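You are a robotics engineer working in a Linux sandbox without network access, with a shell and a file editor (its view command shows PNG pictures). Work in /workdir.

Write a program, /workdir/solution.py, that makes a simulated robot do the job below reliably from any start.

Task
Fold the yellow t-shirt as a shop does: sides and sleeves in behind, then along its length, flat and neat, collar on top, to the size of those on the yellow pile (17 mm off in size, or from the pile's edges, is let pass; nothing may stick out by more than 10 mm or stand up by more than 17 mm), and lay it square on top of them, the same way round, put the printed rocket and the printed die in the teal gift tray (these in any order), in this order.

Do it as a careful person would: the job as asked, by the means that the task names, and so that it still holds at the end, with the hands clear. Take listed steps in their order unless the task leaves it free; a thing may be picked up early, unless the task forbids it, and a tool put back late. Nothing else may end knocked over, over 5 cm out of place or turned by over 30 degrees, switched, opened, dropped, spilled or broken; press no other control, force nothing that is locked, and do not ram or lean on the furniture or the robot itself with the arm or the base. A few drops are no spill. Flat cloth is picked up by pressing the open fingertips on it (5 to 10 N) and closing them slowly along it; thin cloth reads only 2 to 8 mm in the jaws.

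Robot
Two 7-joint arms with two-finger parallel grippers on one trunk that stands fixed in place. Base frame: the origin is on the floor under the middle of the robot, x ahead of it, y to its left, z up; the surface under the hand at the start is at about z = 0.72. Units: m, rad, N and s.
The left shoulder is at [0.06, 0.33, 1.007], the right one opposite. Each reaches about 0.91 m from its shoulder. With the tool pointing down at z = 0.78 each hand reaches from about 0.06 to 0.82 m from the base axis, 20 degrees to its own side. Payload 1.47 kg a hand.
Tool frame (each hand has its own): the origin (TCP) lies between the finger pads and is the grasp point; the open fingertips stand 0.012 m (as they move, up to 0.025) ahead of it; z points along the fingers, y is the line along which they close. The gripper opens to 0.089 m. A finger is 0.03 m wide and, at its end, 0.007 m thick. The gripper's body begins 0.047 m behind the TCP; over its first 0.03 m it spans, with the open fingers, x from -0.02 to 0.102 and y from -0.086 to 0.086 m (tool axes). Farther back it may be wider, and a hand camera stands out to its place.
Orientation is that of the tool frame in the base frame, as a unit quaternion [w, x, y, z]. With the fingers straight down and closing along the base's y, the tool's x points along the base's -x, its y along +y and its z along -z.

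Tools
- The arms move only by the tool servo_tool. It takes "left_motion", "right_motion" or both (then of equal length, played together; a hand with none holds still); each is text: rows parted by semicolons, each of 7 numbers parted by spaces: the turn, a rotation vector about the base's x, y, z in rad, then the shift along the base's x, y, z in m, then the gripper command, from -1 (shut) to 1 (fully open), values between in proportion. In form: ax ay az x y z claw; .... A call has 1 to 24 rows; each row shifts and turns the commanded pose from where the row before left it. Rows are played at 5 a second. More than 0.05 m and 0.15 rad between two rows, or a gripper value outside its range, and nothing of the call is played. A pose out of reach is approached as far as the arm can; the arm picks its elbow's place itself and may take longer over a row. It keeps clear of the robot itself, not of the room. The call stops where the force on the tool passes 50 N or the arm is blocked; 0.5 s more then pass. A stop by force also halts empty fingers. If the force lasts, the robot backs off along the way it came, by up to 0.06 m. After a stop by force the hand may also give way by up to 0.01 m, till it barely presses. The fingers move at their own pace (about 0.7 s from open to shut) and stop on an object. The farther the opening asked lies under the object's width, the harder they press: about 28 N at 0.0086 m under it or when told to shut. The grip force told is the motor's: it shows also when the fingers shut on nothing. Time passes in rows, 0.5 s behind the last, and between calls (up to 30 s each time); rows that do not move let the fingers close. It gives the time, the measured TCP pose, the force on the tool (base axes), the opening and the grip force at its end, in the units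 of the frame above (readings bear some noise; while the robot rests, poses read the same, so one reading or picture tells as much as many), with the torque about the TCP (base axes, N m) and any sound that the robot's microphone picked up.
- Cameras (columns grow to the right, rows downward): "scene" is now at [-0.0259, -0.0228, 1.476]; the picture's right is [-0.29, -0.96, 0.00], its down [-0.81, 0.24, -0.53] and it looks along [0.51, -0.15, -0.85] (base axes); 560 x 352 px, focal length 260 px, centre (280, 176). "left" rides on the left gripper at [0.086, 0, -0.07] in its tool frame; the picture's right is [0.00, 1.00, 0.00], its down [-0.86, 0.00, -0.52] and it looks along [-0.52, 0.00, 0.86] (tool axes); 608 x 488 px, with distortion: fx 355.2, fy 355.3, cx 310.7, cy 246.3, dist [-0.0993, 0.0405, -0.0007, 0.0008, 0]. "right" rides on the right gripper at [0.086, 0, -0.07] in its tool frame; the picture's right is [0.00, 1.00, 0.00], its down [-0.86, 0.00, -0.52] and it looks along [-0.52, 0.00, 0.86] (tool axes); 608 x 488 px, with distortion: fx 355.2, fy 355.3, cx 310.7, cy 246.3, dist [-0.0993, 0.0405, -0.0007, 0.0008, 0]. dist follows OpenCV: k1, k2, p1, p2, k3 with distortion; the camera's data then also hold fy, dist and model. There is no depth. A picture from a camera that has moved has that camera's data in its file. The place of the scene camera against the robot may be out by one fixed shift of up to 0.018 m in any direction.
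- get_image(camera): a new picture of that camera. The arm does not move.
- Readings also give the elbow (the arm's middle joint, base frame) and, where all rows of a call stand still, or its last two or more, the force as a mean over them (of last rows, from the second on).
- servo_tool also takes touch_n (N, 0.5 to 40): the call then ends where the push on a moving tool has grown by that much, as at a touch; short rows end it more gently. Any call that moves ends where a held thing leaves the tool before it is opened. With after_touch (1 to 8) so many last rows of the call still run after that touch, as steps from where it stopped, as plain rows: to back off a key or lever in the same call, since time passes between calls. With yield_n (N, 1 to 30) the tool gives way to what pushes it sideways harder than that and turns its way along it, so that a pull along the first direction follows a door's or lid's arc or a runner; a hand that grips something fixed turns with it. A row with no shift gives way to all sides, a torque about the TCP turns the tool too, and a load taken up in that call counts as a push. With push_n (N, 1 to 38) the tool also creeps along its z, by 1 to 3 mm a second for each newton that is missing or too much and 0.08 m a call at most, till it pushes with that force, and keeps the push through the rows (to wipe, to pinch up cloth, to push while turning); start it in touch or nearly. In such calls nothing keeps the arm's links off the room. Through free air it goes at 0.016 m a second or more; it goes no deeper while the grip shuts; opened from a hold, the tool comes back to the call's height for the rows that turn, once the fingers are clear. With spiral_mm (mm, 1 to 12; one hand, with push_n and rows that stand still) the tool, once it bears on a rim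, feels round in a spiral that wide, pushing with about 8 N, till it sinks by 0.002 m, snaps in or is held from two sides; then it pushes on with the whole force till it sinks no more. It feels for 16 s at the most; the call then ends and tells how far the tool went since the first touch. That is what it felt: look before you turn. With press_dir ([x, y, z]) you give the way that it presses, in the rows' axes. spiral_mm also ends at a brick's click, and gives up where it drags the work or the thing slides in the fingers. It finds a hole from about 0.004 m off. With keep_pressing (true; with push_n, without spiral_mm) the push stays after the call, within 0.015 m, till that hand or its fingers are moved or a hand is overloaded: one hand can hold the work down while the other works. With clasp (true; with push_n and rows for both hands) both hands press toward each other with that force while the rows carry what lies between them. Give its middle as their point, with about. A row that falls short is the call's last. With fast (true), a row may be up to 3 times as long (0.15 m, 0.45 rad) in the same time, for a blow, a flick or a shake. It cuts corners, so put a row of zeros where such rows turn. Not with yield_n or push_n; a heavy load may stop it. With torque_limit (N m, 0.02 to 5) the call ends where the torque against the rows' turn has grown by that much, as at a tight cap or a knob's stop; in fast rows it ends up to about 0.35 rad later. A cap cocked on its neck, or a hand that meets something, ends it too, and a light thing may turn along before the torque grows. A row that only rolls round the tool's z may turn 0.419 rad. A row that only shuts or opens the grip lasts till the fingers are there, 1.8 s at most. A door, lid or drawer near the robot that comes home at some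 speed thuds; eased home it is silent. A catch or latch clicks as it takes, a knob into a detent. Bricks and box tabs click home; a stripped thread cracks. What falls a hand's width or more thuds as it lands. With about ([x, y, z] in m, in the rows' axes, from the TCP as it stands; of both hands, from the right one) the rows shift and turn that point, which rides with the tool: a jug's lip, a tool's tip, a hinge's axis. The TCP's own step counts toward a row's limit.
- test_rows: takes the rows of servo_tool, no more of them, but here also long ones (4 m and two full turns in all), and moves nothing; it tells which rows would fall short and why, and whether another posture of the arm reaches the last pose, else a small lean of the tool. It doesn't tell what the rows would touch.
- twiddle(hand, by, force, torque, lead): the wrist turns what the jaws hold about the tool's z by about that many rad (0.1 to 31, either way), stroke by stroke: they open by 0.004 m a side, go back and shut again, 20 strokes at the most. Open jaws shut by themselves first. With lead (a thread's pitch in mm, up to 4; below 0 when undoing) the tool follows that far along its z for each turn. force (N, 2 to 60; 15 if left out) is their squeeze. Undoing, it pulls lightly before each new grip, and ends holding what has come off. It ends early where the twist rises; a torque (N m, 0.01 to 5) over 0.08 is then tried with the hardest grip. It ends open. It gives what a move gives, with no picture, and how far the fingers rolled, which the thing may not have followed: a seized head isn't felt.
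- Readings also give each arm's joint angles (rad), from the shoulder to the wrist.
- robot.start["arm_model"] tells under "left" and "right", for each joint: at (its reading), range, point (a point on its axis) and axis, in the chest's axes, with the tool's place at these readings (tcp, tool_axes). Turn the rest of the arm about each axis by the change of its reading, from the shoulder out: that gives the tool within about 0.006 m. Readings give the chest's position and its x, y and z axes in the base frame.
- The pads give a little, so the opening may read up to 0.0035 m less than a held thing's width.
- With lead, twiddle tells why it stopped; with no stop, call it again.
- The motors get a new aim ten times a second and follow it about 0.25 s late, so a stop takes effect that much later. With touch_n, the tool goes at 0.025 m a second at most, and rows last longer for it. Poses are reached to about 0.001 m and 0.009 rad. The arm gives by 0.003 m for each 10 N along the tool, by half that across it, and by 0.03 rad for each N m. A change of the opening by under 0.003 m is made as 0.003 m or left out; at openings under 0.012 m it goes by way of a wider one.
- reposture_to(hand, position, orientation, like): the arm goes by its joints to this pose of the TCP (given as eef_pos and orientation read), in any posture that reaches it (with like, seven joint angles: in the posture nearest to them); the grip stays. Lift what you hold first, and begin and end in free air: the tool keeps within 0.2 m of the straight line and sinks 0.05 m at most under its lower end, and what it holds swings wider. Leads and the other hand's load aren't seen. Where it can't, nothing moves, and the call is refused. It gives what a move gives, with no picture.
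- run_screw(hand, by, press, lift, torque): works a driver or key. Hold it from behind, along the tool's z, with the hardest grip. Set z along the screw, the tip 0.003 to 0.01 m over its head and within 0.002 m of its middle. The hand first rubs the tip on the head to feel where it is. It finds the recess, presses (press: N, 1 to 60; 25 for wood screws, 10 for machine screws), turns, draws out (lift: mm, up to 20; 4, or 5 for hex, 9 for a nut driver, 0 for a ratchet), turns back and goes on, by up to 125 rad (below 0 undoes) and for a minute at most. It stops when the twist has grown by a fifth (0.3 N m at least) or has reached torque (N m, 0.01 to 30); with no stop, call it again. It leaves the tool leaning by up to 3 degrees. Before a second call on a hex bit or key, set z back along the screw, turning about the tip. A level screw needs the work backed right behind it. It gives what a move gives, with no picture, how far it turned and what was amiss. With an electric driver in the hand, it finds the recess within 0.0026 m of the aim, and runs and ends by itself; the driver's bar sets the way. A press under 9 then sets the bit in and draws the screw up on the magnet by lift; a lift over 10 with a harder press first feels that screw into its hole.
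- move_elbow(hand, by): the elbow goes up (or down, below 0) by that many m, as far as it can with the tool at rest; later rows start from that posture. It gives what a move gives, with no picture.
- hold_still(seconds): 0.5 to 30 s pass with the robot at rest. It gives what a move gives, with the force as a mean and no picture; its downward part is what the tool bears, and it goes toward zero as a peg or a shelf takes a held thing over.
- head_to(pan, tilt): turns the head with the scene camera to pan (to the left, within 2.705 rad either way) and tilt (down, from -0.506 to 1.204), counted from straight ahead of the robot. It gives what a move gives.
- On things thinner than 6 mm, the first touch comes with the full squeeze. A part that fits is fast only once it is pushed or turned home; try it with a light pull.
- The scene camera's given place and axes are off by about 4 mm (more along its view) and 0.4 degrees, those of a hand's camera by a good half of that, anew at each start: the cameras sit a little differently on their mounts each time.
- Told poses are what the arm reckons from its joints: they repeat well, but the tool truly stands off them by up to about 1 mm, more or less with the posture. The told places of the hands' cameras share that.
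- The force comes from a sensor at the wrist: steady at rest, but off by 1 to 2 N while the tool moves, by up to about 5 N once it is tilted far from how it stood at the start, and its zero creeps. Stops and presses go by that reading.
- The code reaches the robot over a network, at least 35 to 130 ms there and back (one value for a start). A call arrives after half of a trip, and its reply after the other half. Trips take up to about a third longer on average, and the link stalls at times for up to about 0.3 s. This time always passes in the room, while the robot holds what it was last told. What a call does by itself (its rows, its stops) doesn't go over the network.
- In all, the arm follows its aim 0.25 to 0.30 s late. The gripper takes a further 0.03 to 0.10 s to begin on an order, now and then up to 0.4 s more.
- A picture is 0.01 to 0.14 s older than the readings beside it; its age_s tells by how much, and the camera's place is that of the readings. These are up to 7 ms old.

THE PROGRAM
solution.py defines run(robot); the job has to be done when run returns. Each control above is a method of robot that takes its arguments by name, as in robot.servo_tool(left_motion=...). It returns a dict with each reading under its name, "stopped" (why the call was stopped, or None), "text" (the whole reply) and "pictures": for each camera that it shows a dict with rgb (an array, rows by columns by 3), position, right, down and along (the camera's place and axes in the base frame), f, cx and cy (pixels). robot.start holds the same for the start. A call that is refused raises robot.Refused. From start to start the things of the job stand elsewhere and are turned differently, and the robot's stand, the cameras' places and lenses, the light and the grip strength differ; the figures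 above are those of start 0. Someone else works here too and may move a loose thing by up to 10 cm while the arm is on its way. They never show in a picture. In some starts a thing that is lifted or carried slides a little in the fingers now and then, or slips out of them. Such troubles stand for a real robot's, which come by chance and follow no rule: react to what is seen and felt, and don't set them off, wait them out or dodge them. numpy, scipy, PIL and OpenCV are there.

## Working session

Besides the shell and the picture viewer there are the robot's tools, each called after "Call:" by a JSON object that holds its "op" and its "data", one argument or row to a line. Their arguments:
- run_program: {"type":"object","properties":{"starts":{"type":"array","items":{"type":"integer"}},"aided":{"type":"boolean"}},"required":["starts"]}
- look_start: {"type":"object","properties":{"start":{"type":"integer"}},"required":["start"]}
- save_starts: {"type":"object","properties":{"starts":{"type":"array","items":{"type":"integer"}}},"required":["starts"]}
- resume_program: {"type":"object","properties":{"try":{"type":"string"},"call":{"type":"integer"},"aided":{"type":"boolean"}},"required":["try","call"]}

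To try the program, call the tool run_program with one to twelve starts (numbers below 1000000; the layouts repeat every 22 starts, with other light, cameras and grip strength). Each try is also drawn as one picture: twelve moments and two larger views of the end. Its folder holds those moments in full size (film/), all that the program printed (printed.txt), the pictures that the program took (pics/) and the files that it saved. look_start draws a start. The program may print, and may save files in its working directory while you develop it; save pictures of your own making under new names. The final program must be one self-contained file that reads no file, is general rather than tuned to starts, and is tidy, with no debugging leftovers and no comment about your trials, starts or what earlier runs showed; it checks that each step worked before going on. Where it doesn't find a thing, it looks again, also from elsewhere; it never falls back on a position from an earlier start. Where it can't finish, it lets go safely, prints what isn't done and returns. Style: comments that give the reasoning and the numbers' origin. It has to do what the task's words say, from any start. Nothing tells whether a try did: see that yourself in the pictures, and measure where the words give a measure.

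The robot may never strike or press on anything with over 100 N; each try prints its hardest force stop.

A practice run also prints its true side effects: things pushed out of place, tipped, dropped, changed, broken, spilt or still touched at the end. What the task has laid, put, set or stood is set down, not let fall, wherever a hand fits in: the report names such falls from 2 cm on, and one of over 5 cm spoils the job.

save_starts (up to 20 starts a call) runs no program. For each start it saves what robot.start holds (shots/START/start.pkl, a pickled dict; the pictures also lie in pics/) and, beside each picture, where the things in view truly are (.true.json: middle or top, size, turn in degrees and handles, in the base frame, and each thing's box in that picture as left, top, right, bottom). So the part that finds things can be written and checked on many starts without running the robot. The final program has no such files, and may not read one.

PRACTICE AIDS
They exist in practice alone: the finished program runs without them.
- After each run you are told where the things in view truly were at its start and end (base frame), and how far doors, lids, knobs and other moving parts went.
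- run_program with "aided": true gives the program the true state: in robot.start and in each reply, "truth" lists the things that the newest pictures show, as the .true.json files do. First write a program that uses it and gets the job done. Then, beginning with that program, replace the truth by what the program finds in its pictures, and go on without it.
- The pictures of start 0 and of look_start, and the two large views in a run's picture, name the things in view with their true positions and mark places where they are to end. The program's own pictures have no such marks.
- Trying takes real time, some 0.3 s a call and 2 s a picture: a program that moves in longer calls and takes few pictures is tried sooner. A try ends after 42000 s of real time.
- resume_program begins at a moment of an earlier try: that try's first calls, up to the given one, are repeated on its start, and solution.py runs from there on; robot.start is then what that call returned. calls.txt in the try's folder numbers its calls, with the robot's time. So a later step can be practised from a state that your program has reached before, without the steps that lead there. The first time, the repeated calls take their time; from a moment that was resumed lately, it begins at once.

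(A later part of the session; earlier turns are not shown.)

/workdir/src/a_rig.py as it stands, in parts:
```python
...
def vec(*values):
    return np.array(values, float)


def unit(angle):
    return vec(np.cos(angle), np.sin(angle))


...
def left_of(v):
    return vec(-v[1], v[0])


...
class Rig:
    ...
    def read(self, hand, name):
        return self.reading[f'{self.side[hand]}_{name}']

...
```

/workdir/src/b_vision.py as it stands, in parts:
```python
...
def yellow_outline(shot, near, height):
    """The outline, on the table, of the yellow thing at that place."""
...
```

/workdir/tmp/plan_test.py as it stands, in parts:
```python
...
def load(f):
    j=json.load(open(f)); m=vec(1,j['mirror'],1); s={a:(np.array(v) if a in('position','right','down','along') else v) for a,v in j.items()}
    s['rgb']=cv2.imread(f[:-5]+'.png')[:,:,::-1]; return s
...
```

View /workdir/tmp/a.png

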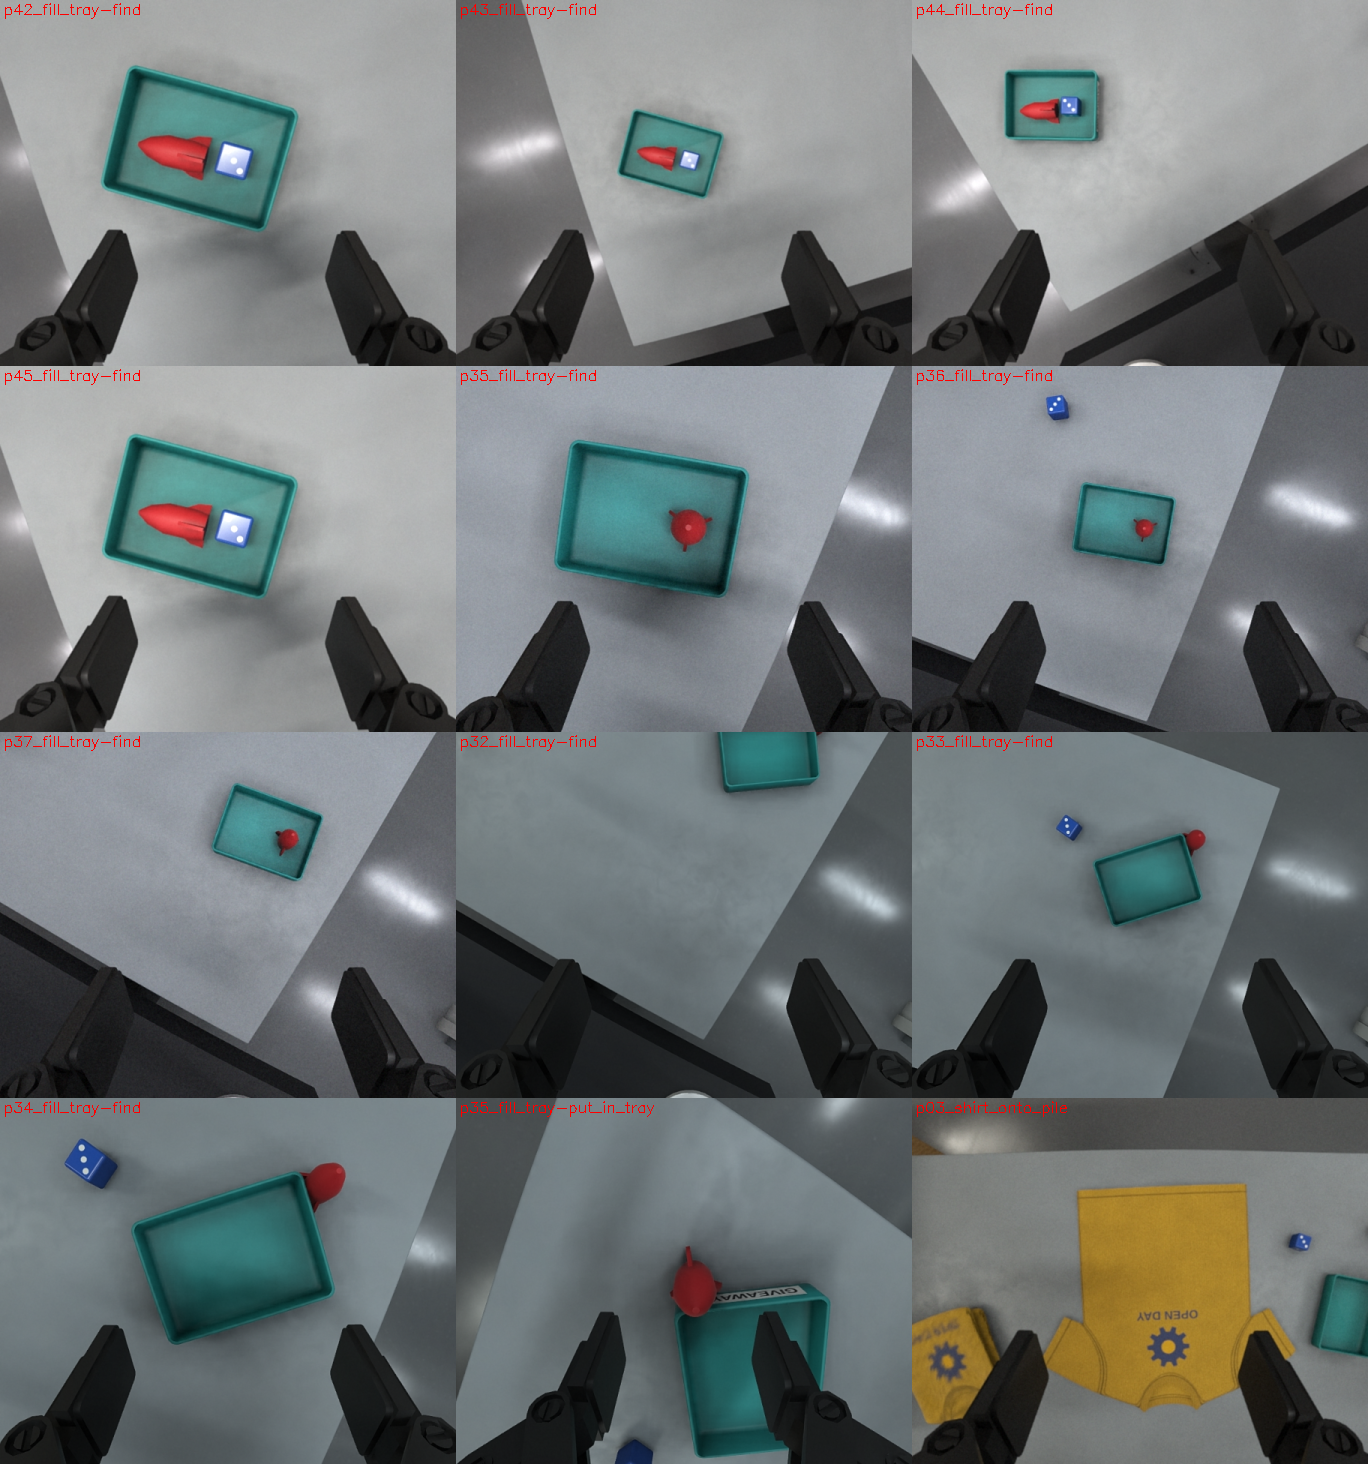

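```bash
cd /workdir && python3 - <<'E'
import glob,json
for f in sorted(glob.glob('runs/017_start54/p*.json'))[:36]:
    d=json.load(open(f)); print(f.split('/')[-1][:40],[(t['name'][:14],t.get('centre'),t.get('yaw')) for t in d['truth'] if 'shirt' not in t['name']])
E
ls runs/017_start54/film; sed -n 1,75p runs/017_start54/log.txt | cut -c1-210
```

```text
p01_shirt_onto_pile.json [('printed rocket', [0.735, -0.144, 0.751], 174.0), ('teal gift tray', None, 79.0), ('printed die', [0.716, 0.028, 0.734], -107.0)]
p02_shirt_onto_pile.json [('printed rocket', [0.735, -0.144, 0.751], 174.0), ('teal gift tray', None, 79.0), ('printed die', [0.716, 0.028, 0.734], -107.0)]
p03_shirt_onto_pile.json [('printed rocket', [0.735, -0.144, 0.751], 174.0), ('teal gift tray', None, 79.0), ('printed die', [0.716, 0.028, 0.734], -107.0)]
p04_shirt_onto_pile.json [('printed rocket', [0.735, -0.144, 0.751], 174.0), ('teal gift tray', None, 79.0), ('printed die', [0.716, 0.028, 0.734], -107.0)]
p05_shirt_onto_pile-turn_over-take_fold_ [('printed rocket', [0.735, -0.144, 0.751], 174.0), ('teal gift tray', None, 79.0), ('printed die', [0.716, 0.028, 0.734], -107.0), ('teal gift tray', [0.571, -0.075, 0.735], 79.0)]
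p06_shirt_onto_pile-fold_second_side.jso [('printed rocket', [0.735, -0.144, 0.751], 174.0), ('teal gift tray', None, 79.0), ('printed die', [0.716, 0.028, 0.734], -107.0), ('teal gift tray', [0.571, -0.075, 0.735], 79.0)]
p07_shirt_onto_pile-fold_in_length.json [('printed rocket', [0.735, -0.144, 0.751], 174.0), ('teal gift tray', None, 79.0), ('printed die', [0.716, 0.028, 0.734], -107.0), ('teal gift tray', [0.571, -0.075, 0.735], 79.0)]
p08_shirt_onto_pile-fold_in_length.json [('printed rocket', [0.735, -0.144, 0.751], 174.0), ('teal gift tray', None, 79.0), ('printed die', [0.716, 0.028, 0.734], -107.0), ('teal gift tray', [0.571, -0.075, 0.735], 79.0)]
p09_shirt_onto_pile-fold_in_length.json [('printed rocket', [0.735, -0.144, 0.751], 174.0), ('teal gift tray', None, 79.0), ('printed die', [0.716, 0.028, 0.734], -107.0), ('teal gift tray', [0.571, -0.075, 0.735], 79.0)]
p10_shirt_onto_pile-onto_pile-see_packag [('printed rocket', [0.735, -0.144, 0.751], 174.0), ('teal gift tray', None, 79.0), ('printed die', [0.716, 0.028, 0.734], -107.0), ('teal gift tray', [0.571, -0.075, 0.735], 79.0)]
p11_shirt_onto_pile-onto_pile-see_pile.j [('printed rocket', [0.735, -0.144, 0.751], 174.0), ('teal gift tray', None, 79.0), ('printed die', [0.716, 0.028, 0.734], -107.0), ('teal gift tray', [0.571, -0.075, 0.735], 79.0)]
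p12_shirt_onto_pile-onto_pile-see_packag [('printed rocket', [0.757, -0.17, 0.751], -169.0), ('teal gift tray', None, 37.0), ('printed die', [0.716, 0.028, 0.734], -107.0), ('teal gift tray', [0.677, -0.12, 0.735], 37.0)]
p13_shirt_onto_pile-onto_pile-slide_pile [('printed rocket', [0.757, -0.17, 0.751], -169.0), ('teal gift tray', None, 37.0), ('printed die', [0.716, 0.028, 0.734], -107.0), ('teal gift tray', [0.677, -0.12, 0.735], 37.0)]
p14_shirt_onto_pile-onto_pile-slide_pile [('printed rocket', [0.757, -0.17, 0.751], -169.0), ('teal gift tray', None, 37.0), ('printed die', [0.716, 0.028, 0.734], -107.0), ('teal gift tray', [0.677, -0.12, 0.735], 37.0)]
p15_shirt_onto_pile-onto_pile-lay_on_pil [('printed rocket', [0.757, -0.17, 0.751], -169.0), ('teal gift tray', None, 37.0), ('printed die', [0.716, 0.028, 0.734], -107.0), ('teal gift tray', [0.677, -0.12, 0.735], 37.0)]
p16_shirt_onto_pile-onto_pile-lay_on_pil [('printed rocket', [0.757, -0.17, 0.751], -169.0), ('teal gift tray', None, 37.0), ('printed die', [0.716, 0.028, 0.734], -107.0), ('teal gift tray', [0.677, -0.12, 0.735], 37.0)]
p17_shirt_onto_pile-onto_pile-lay_on_pil [('printed rocket', [0.757, -0.17, 0.751], -169.0), ('teal gift tray', None, 37.0), ('printed die', [0.716, 0.028, 0.734], -107.0), ('teal gift tray', [0.677, -0.12, 0.735], 37.0)]
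p18_shirt_onto_pile-onto_pile-lay_on_pil [('printed rocket', [0.757, -0.17, 0.751], -169.0), ('teal gift tray', None, 37.0), ('printed die', [0.716, 0.028, 0.734], -107.0), ('teal gift tray', [0.677, -0.12, 0.735], 37.0)]
p19_shirt_onto_pile-onto_pile-lay_on_pil [('printed rocket', [0.757, -0.17, 0.751], -169.0), ('teal gift tray', None, 37.0), ('printed die', [0.716, 0.028, 0.734], -107.0), ('teal gift tray', [0.677, -0.12, 0.735], 37.0)]
p20_shirt_onto_pile-onto_pile-see_pile.j [('printed rocket', [0.757, -0.17, 0.751], -169.0), ('teal gift tray', None, 37.0), ('printed die', [0.716, 0.028, 0.734], -107.0), ('teal gift tray', [0.677, -0.12, 0.735], 37.0)]
p21_shirt_onto_pile-onto_pile-stereo.jso [('printed rocket', [0.757, -0.17, 0.751], -169.0), ('teal gift tray', None, 37.0), ('printed die', [0.716, 0.028, 0.734], -107.0), ('teal gift tray', [0.677, -0.12, 0.735], 37.0)]
p22_shirt_onto_pile-onto_pile-stereo.jso [('printed rocket', [0.757, -0.17, 0.751], -169.0), ('teal gift tray', None, 37.0), ('printed die', [0.716, 0.028, 0.734], -107.0), ('teal gift tray', [0.677, -0.12, 0.735], 37.0)]
p23_shirt_onto_pile-onto_pile-press_test [('printed rocket', [0.757, -0.17, 0.751], -169.0), ('teal gift tray', None, 37.0), ('printed die', [0.716, 0.028, 0.734], -107.0), ('teal gift tray', [0.677, -0.12, 0.735], 37.0)]
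p24_shirt_onto_pile-onto_pile-see_pile.j [('printed rocket', [0.757, -0.17, 0.751], -169.0), ('teal gift tray', None, 37.0), ('printed die', [0.716, 0.028, 0.734], -107.0), ('teal gift tray', [0.677, -0.12, 0.735], 37.0)]
p25_shirt_onto_pile-onto_pile-slide_pile [('printed rocket', [0.757, -0.17, 0.751], -169.0), ('teal gift tray', None, 37.0), ('printed die', [0.716, 0.028, 0.734], -107.0), ('teal gift tray', [0.677, -0.12, 0.735], 37.0)]
p26_shirt_onto_pile-onto_pile-slide_pile [('printed rocket', [0.757, -0.17, 0.751], -169.0), ('teal gift tray', None, 37.0), ('printed die', [0.716, 0.028, 0.734], -107.0), ('teal gift tray', [0.677, -0.12, 0.735], 37.0)]
p27_shirt_onto_pile-onto_pile-slide_pile [('printed rocket', [0.757, -0.17, 0.751], -169.0), ('teal gift tray', None, 37.0), ('printed die', [0.716, 0.028, 0.734], -107.0), ('teal gift tray', [0.677, -0.12, 0.735], 37.0)]
p28_shirt_onto_pile-onto_pile-slide_pile [('printed rocket', [0.757, -0.17, 0.751], -169.0), ('teal gift tray', None, 37.0), ('printed die', [0.716, 0.028, 0.734], -107.0), ('teal gift tray', [0.677, -0.12, 0.735], 37.0)]
p29_shirt_onto_pile-onto_pile-slide_pile [('printed rocket', [0.757, -0.17, 0.751], -169.0), ('teal gift tray', None, 37.0), ('printed die', [0.716, 0.028, 0.734], -107.0), ('teal gift tray', [0.677, -0.12, 0.735], 37.0)]
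p30_fill_tray-find.json [('printed rocket', [0.757, -0.17, 0.751], -169.0), ('teal gift tray', None, 37.0), ('printed die', [0.716, 0.028, 0.734], -107.0), ('teal gift tray', [0.677, -0.12, 0.735], 37.0)]
p31_fill_tray-find.json [('printed rocket', [0.757, -0.17, 0.751], -169.0), ('teal gift tray', None, 37.0), ('printed die', [0.716, 0.028, 0.734], -107.0), ('teal gift tray', [0.677, -0.12, 0.735], 37.0)]
p32_fill_tray-find.json [('printed rocket', [0.757, -0.17, 0.751], -169.0), ('teal gift tray', None, 37.0), ('printed die', [0.716, 0.028, 0.734], -107.0)]
p33_fill_tray-find.json [('printed rocket', [0.757, -0.17, 0.751], -169.0), ('teal gift tray', None, 37.0), ('printed die', [0.716, 0.028, 0.734], -107.0), ('teal gift tray', [0.677, -0.12, 0.735], 37.0)]
p34_fill_tray-find.json [('printed rocket', [0.757, -0.17, 0.751], -169.0), ('teal gift tray', None, 37.0), ('printed die', [0.716, 0.028, 0.734], -107.0), ('teal gift tray', [0.677, -0.12, 0.735], 37.0)]
p35_fill_tray-put_in_tray.json [('printed rocket', [0.757, -0.17, 0.751], -169.0), ('teal gift tray', None, 37.0), ('printed die', [0.716, 0.028, 0.734], -107.0), ('teal gift tray', [0.677, -0.12, 0.735], 37.0)]
p36_fill_tray-find.json [('printed rocket', [0.757, -0.17, 0.751], -169.0), ('teal gift tray', None, 37.0), ('printed die', [0.716, 0.028, 0.734], -107.0), ('teal gift tray', [0.677, -0.119, 0.735], 37.0)]
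00_0s.png
01_25s.png
02_49s.png
03_66s.png
04_94s.png
05_123s.png
06_156s.png
07_199s.png
08_249s.png
09_292s.png
10_367s.png
11_446s.png
  5.4   17 shirt_onto_pile.travel n=24
      i [ 0.42   0.331  0.397  2.902  0.185 -0.   ] F=[0.3, -0.1, 0.0] o=0.0888 q=0.5 -0.6 -0.3 2.1 -0.2 1.4 -0.1 T=[0.02, 0.03, -0.01]
      o [ 0.421 -0.354  0.403 -3.383  0.183 -0.002] F=[-0.1, -0.1, 0.0] o=0.0888 q=0.1 -0.5 -0.1 2.1 -0.1 1.4 0.2 T=[0.01, -0.02, 0.01]
  6.4   20 shirt_onto_pile.travel n=2
      i [ 0.415  0.33   0.412  3.146  0.202 -0.002] F=[0.1, 0.0, 0.0] o=0.0888 q=0.4 -0.6 -0.2 2.1 -0.2 1.4 0.2 T=[-0.02, 0.02, -0.02]
      o [ 0.416 -0.33   0.411 -3.138  0.202  0.004] F=[-0.4, 0.0, 0.1] o=0.0888 q=0.1 -0.6 -0.1 2.1 -0.1 1.4 0.1 T=[-0.01, -0.05, -0.01]
PIC p01_shirt_onto_pile ('yellow t', [0.593, 0.288, 0.722], None, 0.728)
PIC p02_shirt_onto_pile ('yellow t', [0.593, 0.288, 0.722], None, 0.728)
  9.1   32 shirt_onto_pile.travel n=6
      i [0.629 0.331 0.396 3.135 0.499 0.002] F=[0.2, 0.1, -0.1] o=0.0888 q=0.4 -0.1 -0.4 1.9 -0.1 0.9 0.0 T=[-0.03, 0.03, -0.02]
      o [ 0.629 -0.331  0.397 -3.144  0.499 -0.007] F=[-0.2, -0.4, -0.1] o=0.0888 q=0.1 -0.1 -0.1 1.9 -0.0 0.9 0.0 T=[0.03, -0.01, 0.01]
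PIC p03_shirt_onto_pile ('yellow t', [0.593, 0.288, 0.722], None, 0.728)
PIC p04_shirt_onto_pile ('yellow t', [0.593, 0.288, 0.722], None, 0.728)
LAYOUT mirror -1.0 centre [ 0.597 -0.292] -2.2500000000000004 0.0012265935812365444 False {'rocket': array([0.741, 0.147]), 'die': array([ 0.714, -0.031]), 'pile': array([ 0.483, -0.721])}
PLAN [ 0.345 -0.212] -75.0 crowding 0.0 hang 0.35634514557011826
 13.2   50 shirt_onto_pile.turn_over.take_fold_line.travel n=6
      o [ 0.459 -0.43   0.219 -3.144 -0.004 -0.002] F=[0.2, 0.0, -0.1] o=0.0888 q=0.3 -0.2 -0.5 2.2 -0.1 1.1 -0.1 T=[-0.02, 0.03, -0.03]
 16.2   61 shirt_onto_pile.turn_over.take_fold_line.hover.come_beside.travel n=12
      i [ 0.423 -0.088  0.141  3.106 -0.    -0.002] F=[-0.2, 0.0, 0.3] o=0.0399 q=0.6 0.4 0.3 1.8 -0.1 1.0 0.9 T=[0.0, -0.03, 0.02]
 17.9   67 shirt_onto_pile.turn_over.take_fold_line.hover n=5
      i [ 0.424 -0.186  0.054  3.102 -0.004  0.002] F=[-0.2, 0.1, -0.1] o=0.0399 q=0.7 0.8 0.3 1.5 -0.2 0.9 1.1 T=[-0.02, -0.02, 0.01]
 18.9   82 shirt_onto_pile.turn_over.take_fold_line.pinch n=2
      i [ 0.424 -0.187  0.005  3.104 -0.    -0.004] F=[-0.3, 0.2, 0.5] o=0.0399 q=0.8 0.8 0.3 1.5 -0.3 0.8 1.1 T=[-0.04, -0.04, 0.0]
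 20.1  146 shirt_onto_pile.turn_over.take_fold_line.pinch n=3
      i [ 0.425 -0.188  0.003  3.104  0.004 -0.006] F=[-0.9, -1.4, 7.4] o=0.0403 q=0.8 0.8 0.3 1.5 -0.3 0.8 1.1 T=[-0.08, -0.02, -0.01]
 22.1  290 shirt_onto_pile.turn_over.take_fold_line.pinch n=7
      i [ 0.425 -0.207  0.003  3.106  0.004 -0.008] F=[0.2, -1.9, 6.4] o=0.004 q=0.8 0.9 0.3 1.4 -0.3 0.9 1.1 T=[-0.01, -0.02, 0.0]
 23.9  418 shirt_onto_pile.turn_over.take_fold_line.pinch n=2
      i [ 0.424 -0.206  0.021  3.106 -0.    -0.002] F=[0.1, -0.1, -0.1] o=0.0036 q=0.8 0.9 0.3 1.4 -0.3 0.9 1.1 T=[0.03, 0.0, 0.01]
 25.4  527 shirt_onto_pile.turn_over.take_fold_line.carry n=5
      i [ 0.383 -0.204  0.018  3.102  0.003 -0.582] F=[0.2, 0.1, -0.9] o=0.0036 q=0.3 0.8 0.6 2.1 -0.1 0.0 0.8 T=[0.03, -0.01, 0.03]
 28.4  727 shirt_onto_pile.turn_over.take_fold_line.seen_at.travel n=8
      o [ 0.715 -0.195  0.217 -3.142  0.505  0.004] F=[0.2, 0.0, 0.0] o=0.0888 q=0.5 0.4 -0.3 1.8 -0.0 0.5 0.2 T=[-0.01, 0.03, -0.01]
PIC p05_shirt_onto_pile-turn_over-take_fold_line-seen_at ('yellow t', [0.554, 0.283, 0.724], None, 0.752)
 31.0  897 shirt_onto_pile.turn_over.take_fold_line.hover.come_beside.travel n=4
      o [ 0.762 -0.274  0.139 -3.182  0.038 -0.003] F=[0.2, 0.1, 0.2] o=0.0403 q=0.2 0.9 -0.2 0.9 0.2 1.3 0.1 T=[-0.03, 0.02, -0.02]
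 32.6  977 shirt_onto_pile.turn_over.take_fold_line.hover n=5
      o [ 0.761 -0.176  0.057 -3.18   0.038  0.001] F=[0.5, 0.1, 0.6] o=0.0403 q=0.3 1.1 -0.2 0.8 0.2 1.2 0.2 T=[-0.03, 0.06, -0.01]
 33.6 1029 shirt_onto_pile.turn_over.take_fold_line.pinch n=2
      o [ 0.761 -0.175  0.005 -3.178  0.042 -0.007] F=[0.5, -0.1, 0.7] o=0.0403 q=0.3 1.2 -0.2 0.9 0.2 1.1 0.2 T=[0.01, 0.07, -0.01]
 34.8 1092 shirt_onto_pile.turn_over.take_fold_line.pinch n=3
      o [ 0.762 -0.175  0.003 -3.178  0.046 -0.003] F=[-1.9, 0.1, 7.1] o=0.0403 q=0.3 1.2 -0.2 0.9 0.2 1.1 0.2 T=[-0.04, 0.12, -0.02]
 36.8 1187 shirt_onto_pile.turn_over.take_fold_line.pinch n=7
      o [ 0.762 -0.192  0.003 -3.176  0.044 -0.001] F=[-1.0, -2.1, 7.5] o=0.0043 q=0.3 1.2 -0.2 0.9 0.2 1.1 0.2 T=[-0.05, 0.08, -0.01]
 37.8 1230 shirt_onto_pile.turn_over.take_fold_line.pinch n=2
      o [ 0.76  -0.195  0.021 -3.184  0.04  -0.001] F=[-0.1, 0.2, -0.2] o=0.0043 q=0.3 1.1 -0.2 0.9 0.2 1.1 0.2 T=[-0.04, 0.0, -0.01]
 42.9 1492 shirt_onto_pile.turn_over.carry n=20
      i [0.656 0.068 0.339 1.762 0.68  0.186] F=[0.0, -0.5, -0.5] o=0.0036 q=0.4 0.2 0.2 1.7 -0.7 0.9 -0.4 T=[0.09, 0.02, 0.02]
      o [ 0.753 -0.3    0.34  -4.521  0.671  0.185] F=[0.2, -0.4, -0.4] o=0.004 q=0.1 0.2 -0.1 1.7 0.4 0.5 1.1 T=[-0.01, 0.04, -0.04]
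 46.2 1708 shirt_onto_pile.turn_over.carry n=13
      i [ 0.277 -0.033  0.01   1.761  0.008  0.006] F=[-0.1, 0.8, 0.8] o=0.0036 q=0.6 0.3 0.4 2.4 -0.3 0.5 -0.1 T=[-0.04, -0.1, 0.02]
      o [ 0.375 -0.402  0.011 -4.528 -0.     0.003] F=[0.7, -0.4, 1.1] o=0.004 q=-0.0 0.0 -0.2 2.8 0.0 0.3 1.1 T=[-0.04, 0.03, -0.02]
 48.6 1787 shirt_onto_pile.turn_over.let_go n=5
      i [ 0.243 -0.042  0.03   1.761  0.004  0.005] F=[-0.2, 0.1, -0.2] o=0.0248 q=0.6 0.2 0.5 2.4 -0.2 0.5 -0.1 T=[-0.03, -0.02, 0.0]
      o [ 0.341 -0.41   0.03  -4.528 -0.002  0.001] F=[0.2, 0.0, 0.0] o=0.0244 q=-0.1 -0.1 -0.2 2.9 -0.1 0.4 1.2 T=[0.0, 0.02, -0.01]
 49.8 1792 shirt_onto_pile.turn_over.let_go.rise n=3
      i [ 0.243 -0.042  0.127  1.761  0.007  0.005] F=[-0.3, 0.0, -0.2] o=0.0248 q=0.6 -0.0 0.5 2.4 0.0 0.8 -0.3 T=[-0.02, -0.04, 0.01]
      o [ 0.34  -0.41   0.127 -4.528 -0.     0.003] F=[0.4, 0.3, 0.0] o=0.0244 q=-0.1 -0.5 -0.2 2.8 -0.1 0.8 1.2 T=[-0.06, 0.05, -0.02]
 54.0 1806 shirt_onto_pile.fold_second_side.look.travel n=14
      i [ 0.46   0.331  0.217  3.142 -0.004  0.008] F=[-0.4, 0.2, -0.1] o=0.0248 q=-0.0 -0.2 0.0 2.3 -0.0 1.1 0.0 T=[-0.04, -0.05, -0.01]
      o [ 0.441 -0.187  0.379 -2.889  0.335  0.087] F=[0.3, -0.1, 0.0] o=0.0888 q=0.5 -0.5 -0.1 2.2 -0.1 1.1 0.2 T=[0.0, 0.05, -0.02]
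PIC p06_shirt_onto_pile-fold_second_side ('yellow t', [0.422, 0.168, 0.725], None, 0.743)
OP2 fold [ 0.307 -0.214] -74.66138176915685 corner [ 0.605 -0.336] 0.25509992623209726 tip [ 0.6  -0.02] 0.334115088656652
 58.9 1824 shirt_onto_pile.fold_second_side.hover.come_beside.travel n=14
      i [ 0.593  0.079  0.14   1.838 -0.096 -0.03 ] F=[-0.4, 0.3, 0.0] o=0.037 q=0.2 0.6 0.2 1.5 -0.1 1.1 -0.8 T=[-0.05, -0.05, 0.02]
      o [ 0.6   -0.436  0.14  -1.298 -0.093 -0.027] F=[0.2, 0.2, 0.1] o=0.0337 q=0.3 0.5 -0.6 1.7 0.2 1.1 -2.2 T=[-0.05, 0.02, -0.01]
 60.6 1829 shirt_onto_pile.fold_second_side.hover n=5
      i [ 0.592 -0.022  0.057  1.838 -0.099 -0.025] F=[-0.3, 0.0, -0.1] o=0.037 q=0.4 0.8 0.2 1.3 -0.1 1.1 -0.7 T=[-0.01, -0.03, 0.0]
      o [ 0.6   -0.336  0.055 -1.302 -0.104 -0.024] F=[0.1, 0.1, -0.1] o=0.0337 q=0.4 0.6 -0.5 1.8 0.3 0.9 -2.0 T=[-0.02, 0.02, -0.01]
 61.8 1852 shirt_onto_pile.fold_second_side.pinch n=2
      i [ 0.592 -0.022  0.005  1.838 -0.098 -0.026] F=[-0.5, 0.3, -0.5] o=0.037 q=0.4 0.9 0.2 1.3 -0.1 1.0 -0.7 T=[-0.04, -0.04, 0.01]
      o [ 0.6   -0.336  0.005 -1.302 -0.095 -0.026] F=[0.1, 0.2, 0.1] o=0.0337 q=0.4 0.7 -0.4 1.8 0.3 0.8 -2.0 T=[-0.04, 0.01, -0.01]
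 63.5 1943 shirt_onto_pile.fold_second_side.pinch n=3
      i [ 0.595 -0.022  0.002  1.841 -0.088 -0.026] F=[0.0, -1.2, 6.0] o=0.037 q=0.4 0.9 0.2 1.3 -0.1 1.0 -0.7 T=[-0.17, -0.15, -0.01]
      o [ 0.602 -0.336  0.002 -1.301 -0.084 -0.024] F=[0.1, -0.8, 6.6] o=0.0343 q=0.4 0.7 -0.4 1.8 0.3 0.8 -2.1 T=[-0.08, -0.1, -0.03]
```

```bash
cd /workdir; ls runs/017_start8 | grep -v '^p[0-9]'; head -c 1500 runs/017_start8/calls.txt; ls runs/017_start8/pics | head; python3 tmp/fing.py tmp/a.png 017 1,27,56,8,37,2,28,54,20 lay_on_pile-see_package take_open_end; grep -h "OP3\|PACKAGE" runs/017_start{1,27,56,8,37}/log.txt | cut -c1-170
```

```text
calls.txt
film
film.png
log.txt
pics
printed.txt
solution.py
1 5.4 s servo_tool
2 6.5 s servo_tool
3 6.5 s get_image
4 6.6 s get_image
5 8.6 s servo_tool
6 8.7 s get_image
7 8.8 s get_image
8 13.1 s servo_tool
9 16.1 s servo_tool
10 17.7 s servo_tool
11 18.8 s servo_tool
12 20.0 s servo_tool
13 22.0 s servo_tool
14 23.0 s servo_tool
15 24.1 s servo_tool
16 27.5 s servo_tool
17 27.5 s get_image
18 30.2 s servo_tool
19 32.0 s servo_tool
20 33.0 s servo_tool
21 34.3 s servo_tool
22 36.3 s servo_tool
23 37.3 s servo_tool
24 41.7 s servo_tool
25 45.1 s servo_tool
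26 46.9 s servo_tool
27 48.1 s servo_tool
28 51.5 s servo_tool
29 51.6 s get_image
30 55.3 s servo_tool
31 56.9 s servo_tool
32 58.0 s servo_tool
33 59.2 s servo_tool
34 61.2 s servo_tool
35 62.4 s servo_tool
36 65.6 s servo_tool
37 67.2 s servo_tool
38 68.4 s servo_tool
39 71.9 s servo_tool
40 72.0 s get_image
41 78.1 s servo_tool
42 79.6 s servo_tool
43 81.3 s servo_tool
44 82.4 s servo_tool
45 83.8 s servo_tool
46 85.9 s servo_tool
47 86.9 s servo_tool
48 89.9 s servo_tool
49 93.0 s servo_tool
50 93.0 s get_image
51 93.2 s get_image
52 95.4 s servo_tool
53 97.0 s servo_tool
54 98.8 s servo_tool
55 104.1 s servo_tool
56 104.2 s get_image
57 107.3 s servo_tool
58 107.4 s get_image
59 111.7 s servo_tool
60 114.2 s servo_tool
61 115.2 s servo_tool
62 116.4 s servo_tool
63 118.4 s servo_tool
64 119.4 s servo_tool
65 124.5 s servo_tool
66 126.1 s servo_tool
67 128.1 s servo_tool
68 132.3 s servo_tool
69 132.4 s get_image
70 136.2 s servo_tool
71 137.2 s servo_tool
72 140.2 s servo_too000_left.json
000_left.png
000_right.json
000_right.png
000_scene.json
000_scene.png
004_left.json
004_left.png
005_right.json
005_right.png
OP3 middle [ 0.412 -0.239] -84.71384317868463 width 0.18043757185013695 taper -0.05087156687328187 len 0.4428080004223352
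OP3 outer end [0.2662167639055512, 0.2757580370273028] nominal 0.27888067164046715 sides (0.2910598583515096, 0.47066625873837) hands 0.3874772285699823
PACKAGE [ 0.399 -0.14 ] 94.7933897972107 (0.23319510741032037, 0.19060333976065974) fill 0.9131887371157956
PACKAGE [ 0.67  -0.184] -2.746505737304678 (0.23866938497145762, 0.18630517366566285) fill 0.9032039173127315
PACKAGE [ 0.669 -0.184] -2.7921829223633208 (0.23854349029745991, 0.18592414759236411) fill 0.9054407048140608
OP3 middle [ 0.461 -0.179] -90.87243833822673 width 0.1771238011794499 taper -1.7061283897497537 len 0.4390104408923692
OP3 outer end [0.15204322198157136, 0.1716929565595408] nominal 0.17860133128828523 sides (0.3719001261158203, 0.5453522109997501) hands 0.4656012055253492
PACKAGE [ 0.451 -0.076] 89.21949005126953 (0.2294485668609734, 0.18936254425118398) fill 0.8970891163654745
PACKAGE [ 0.596 -0.101] -6.056358337402344 (0.23365547585737761, 0.18844558995494512) fill 0.8843336272742065
PACKAGE [ 0.596 -0.102] -5.875869750976573 (0.23370788927230868, 0.18848128696702757) fill 0.8877010506352419
OP3 middle [ 0.421 -0.211] -79.06015004712074 width 0.17977749604494192 taper -0.6401962840915052 len 0.44377204773268975
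OP3 outer end [0.2898038582711667, 0.2997460833827688] nominal 0.2935335042403176 sides (0.2693895473085113, 0.45222994313887416) hands 0.37312695750634833
PACKAGE [ 0.388 -0.126] 105.91044902801514 (0.22670836321372592, 0.1897184391763438) fill 0.9021725527257063
PACKAGE [ 0.679 -0.164] -5.930740356445299 (0.230875525234713, 0.18911909579526662) fill 0.9021498875059465
PACKAGE [ 0.678 -0.165] -6.269248962402371 (0.230983586095047, 0.1885195029571843) fill 0.9023804943307132
OP3 middle [ 0.433 -0.193] -85.03217179391632 width 0.17570252092212058 taper -0.44373841939082315 len 0.44608467629271026
OP3 outer end [0.23071975204751158, 0.22769921901491438] nominal 0.23410927298366357 sides (0.32349517078451523, 0.5005300689699868) hands 0.4146949178328621
PACKAGE [ 0.418 -0.095] 97.4879298210144 (0.22744795860961742, 0.1822382997445567) fill 0.907870496043314
PACKAGE [ 0.622 -0.103] 5.18446159362793 (0.2277419473354576, 0.18023869695151096) fill 0.9188810733954892
PACKAGE [ 0.623 -0.103] 5.0401763916015625 (0.22867539049238156, 0.1810731788945005) fill 0.9151047902077286
OP3 middle [ 0.449 -0.186] -85.68201801356452 width 0.17836840049478023 taper -0.9130898376299598 len 0.4394829012933007
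OP3 outer end [0.2128736985305005, 0.2219651512675075] nominal 0.22588156486486394 sides (0.33795256108757105, 0.5156218857973808) hands 0.43742077354296005
PACKAGE [ 0.434 -0.088] 93.86644315719604 (0.2308536199249178, 0.19225619246390352) fill 0.9066708813810129
PACKAGE [ 0.632 -0.101] 10.191781997680664 (0.232775463313037, 0.19479466293747663) fill 0.8987163538647446
PACKAGE [ 0.633 -0.101] 8.923020362854004 (0.23503692379132324, 0.19234160121579014) fill 0.9014037623067739
```

View /workdir/tmp/a.png

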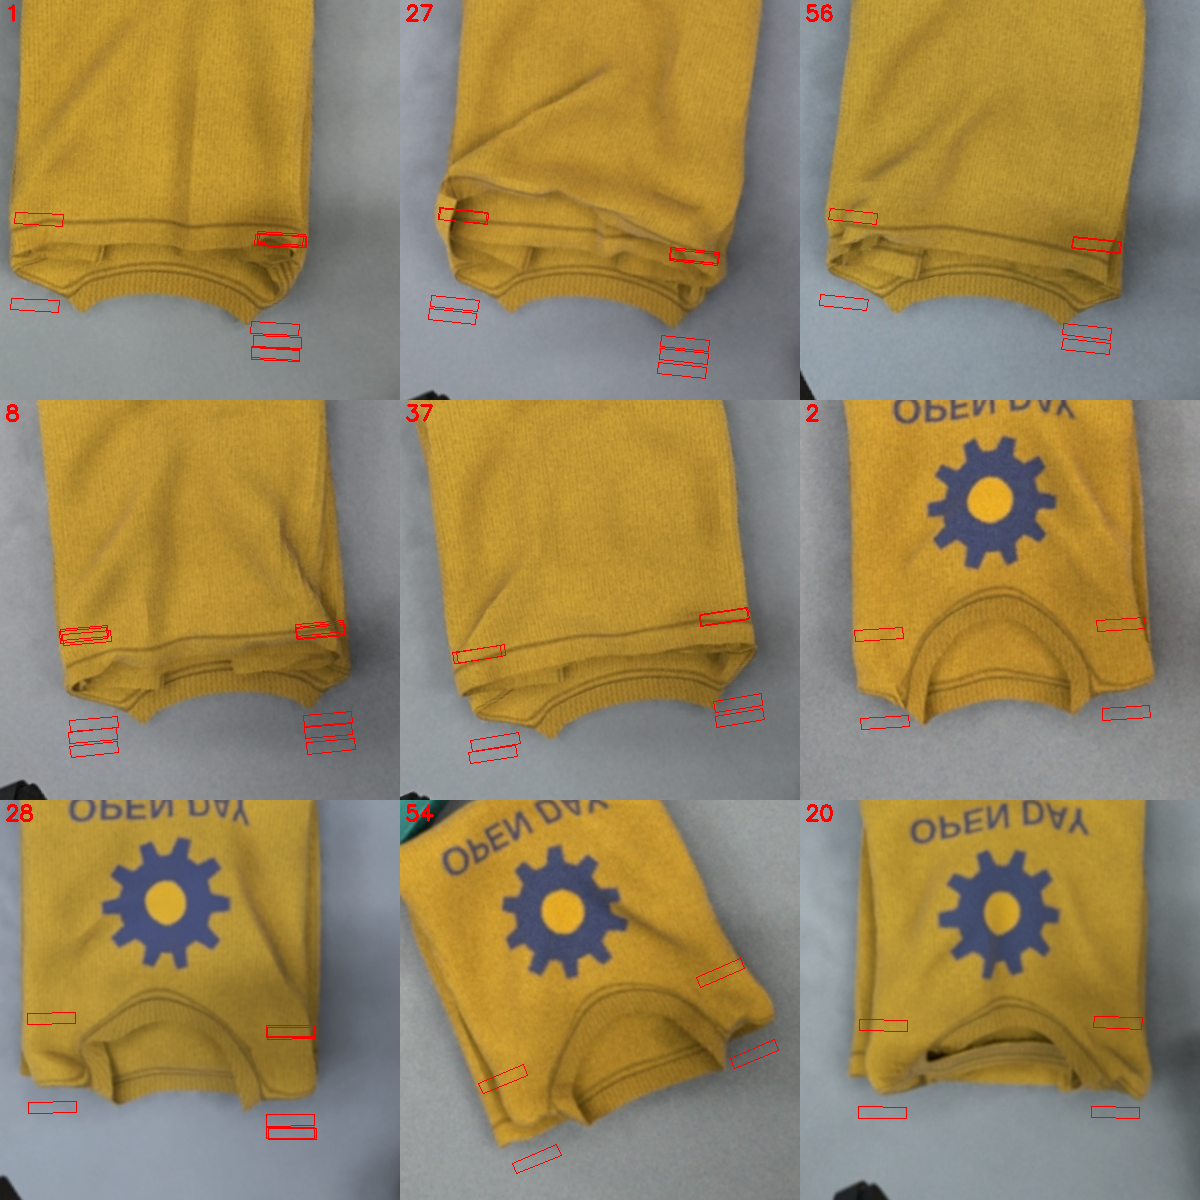

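```bash
cd /workdir && cat > tmp/sumry.py <<'E'
"""sumry.py run starts: pinch readings per step and end pose of the shirt against the top pile shirt"""
import sys,glob,json,re,cv2,numpy as np
exec(open('/workdir/src/a_rig.py').read()+open('/workdir/src/b_vision.py').read())
np.set_printoptions(precision=1,suppress=True)
run=sys.argv[1]
for d in sorted(glob.glob(f'/workdir/runs/{run}_start*'),key=lambda d:int(d.split('start')[-1])):
    s=int(d.split('start')[-1]); L=open(d+'/log.txt').read().split('\n'); out={}
    for k,l in enumerate(L):
        m=re.search(r'(\w+)\.pinch n=7',l)
        if m:
            kk=next((j for j in range(k+1,min(k+8,len(L))) if '.pinch n=' in L[j]),None)
            if kk is None: continue
            for j in (1,2):
                mm=re.match(r'\s+([io]) \[.* o=([\d.]+)',L[kk+j])
                if not mm: break
                out.setdefault(m.group(1),[]).append(mm.group(1)+'%.1f'%(1000*float(mm.group(2))))
    print(s,'FN'[s%22 in (2,3,4,6,9,10,16,17,20)],' | '.join(k[-8:]+' '+' '.join(v) for k,v in out.items()))
    fs=[f for f in sorted(glob.glob(d+'/p*.json')) if 'see_pile' in f and 'slide' not in f][1:]
    for f in fs[-1:]:
        j=json.load(open(f)); m=vec(1,j['mirror'],1)
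        if not j['truth']: continue
        shot={a:(np.array(v)*m if a in('position','right','down','along') else v) for a,v in j.items()}; shot['rgb']=cv2.imread(f[:-5]+'.png')[:,:,::-1].copy()
        T=j['truth']; t=[t for t in T if t['name']=='yellow t-shirt'][0]; p=max([t for t in T if t['name'].startswith('folded')],key=lambda t:t['centre'][2])
        c=np.array(p['centre'][:2])*m[:2]; way=unit(np.radians(p['yaw']+90))*m[:2]
        o=yellow_outline(shot,c,0.054)-c; a,b=o@way,o@left_of(way); e=np.array(t['centre'][:2])*m[:2]-c
        print('      along %.0f..%.0f across %.0f..%.0f  centre %.0f %.0f top %.3f'%(1e3*a.min(),1e3*a.max(),1e3*b.min(),1e3*b.max(),1e3*e@way,1e3*e@left_of(way),t['top_z']))
E
python3 tmp/sumry.py 017
```

```text
1 F old_line i4.0 o4.7 | ond_side i2.5 o2.5 | n_length i3.1 o3.7 | ng_round o5.9 | open_end i5.6 o2.5 o2.8 o1.9
      along -113..118 across -85..117  centre -17 32 top 0.802
2 N old_line i3.9 o3.9 | ond_side i2.3 o2.9 | n_length i4.7 o5.2 | ng_round o3.9 | open_end i6.0 o6.5
      along -113..119 across -98..88  centre -5 -5 top 0.792
4 N old_line i4.4 o4.0 | ond_side i2.4 o2.8 | n_length i4.8 o6.4 | ng_round o4.0 | open_end i6.0 o5.2
      along -120..105 across -100..87  centre -16 -6 top 0.796
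8 F old_line i3.6 o3.6 | ond_side i2.9 o2.9 | n_length i3.6 o4.0 | ng_round o4.0 | open_end i4.9 i4.3 i7.6 o0.0 o4.9 o4.9
      along -103..116 across -84..104  centre -3 12 top 0.793
20 N old_line i4.3 o4.1 | ond_side i3.2 o2.7 | n_length i4.1 o6.5 | ng_round o4.3 | open_end i6.5 o5.9
      along -108..115 across -93..96  centre -4 0 top 0.794
27 F old_line i3.9 o3.9 | ond_side i2.4 o3.3 | n_length i2.7 o3.3 i2.4 i2.4 | ng_round o3.9 | open_end i3.6 i5.1 o2.1 o2.1 o1.5
      along -130..100 across -81..129  centre -30 32 top 0.802
28 N old_line i4.0 o4.0 | ond_side i2.9 o2.9 | n_length i5.1 o4.7 | ng_round o4.4 | open_end i6.1 o4.4 o5.1
      along -113..114 across -100..95  centre -7 -5 top 0.795
37 F old_line i3.9 o3.6 | ond_side i2.5 o2.5 | n_length i3.6 o3.1 | ng_round o4.8 | open_end i4.5 i6.4 o3.9 o5.3
      along -104..116 across -86..104  centre -4 8 top 0.793
38 N old_line i4.0 o3.5 | ond_side i2.7 o2.5 | n_length i4.7 o4.7 | ng_round o4.7 | open_end i4.5 i4.5 i6.5 o5.3
      along -107..118 across -101..84  centre -2 -6 top 0.794
47 N old_line i3.6 o4.0 | ond_side i3.6 o2.9 | n_length i6.1 o3.6 o3.6 o3.6 | ng_round o4.3 | open_end i6.1 o7.2
      along -110..117 across -108..92  centre -6 -6 top 0.797
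54 N old_line i3.6 o4.3 | ond_side i3.6 o2.6 | n_length i4.3 o5.6 | ng_round o7.6 | open_end i5.0 o5.9
      along -99..126 across -97..96  centre 3 -7 top 0.792
56 F old_line i4.0 o3.6 | ond_side i2.5 o2.5 | n_length i4.0 o5.0 | ng_round o4.0 | open_end i6.1 o4.0 o6.8
      along -98..118 across -89..100  centre -1 6 top 0.793
```

```bash
cd /workdir && python3 tmp/hm.py tmp/a.png 017 56,8,37,2,28,54,20,38,47,4 stereo && python3 -c "
import cv2; im=cv2.imread('/workdir/tmp/a.png'); print(im.shape)"
```

```text
(1500, 1200, 3)
```

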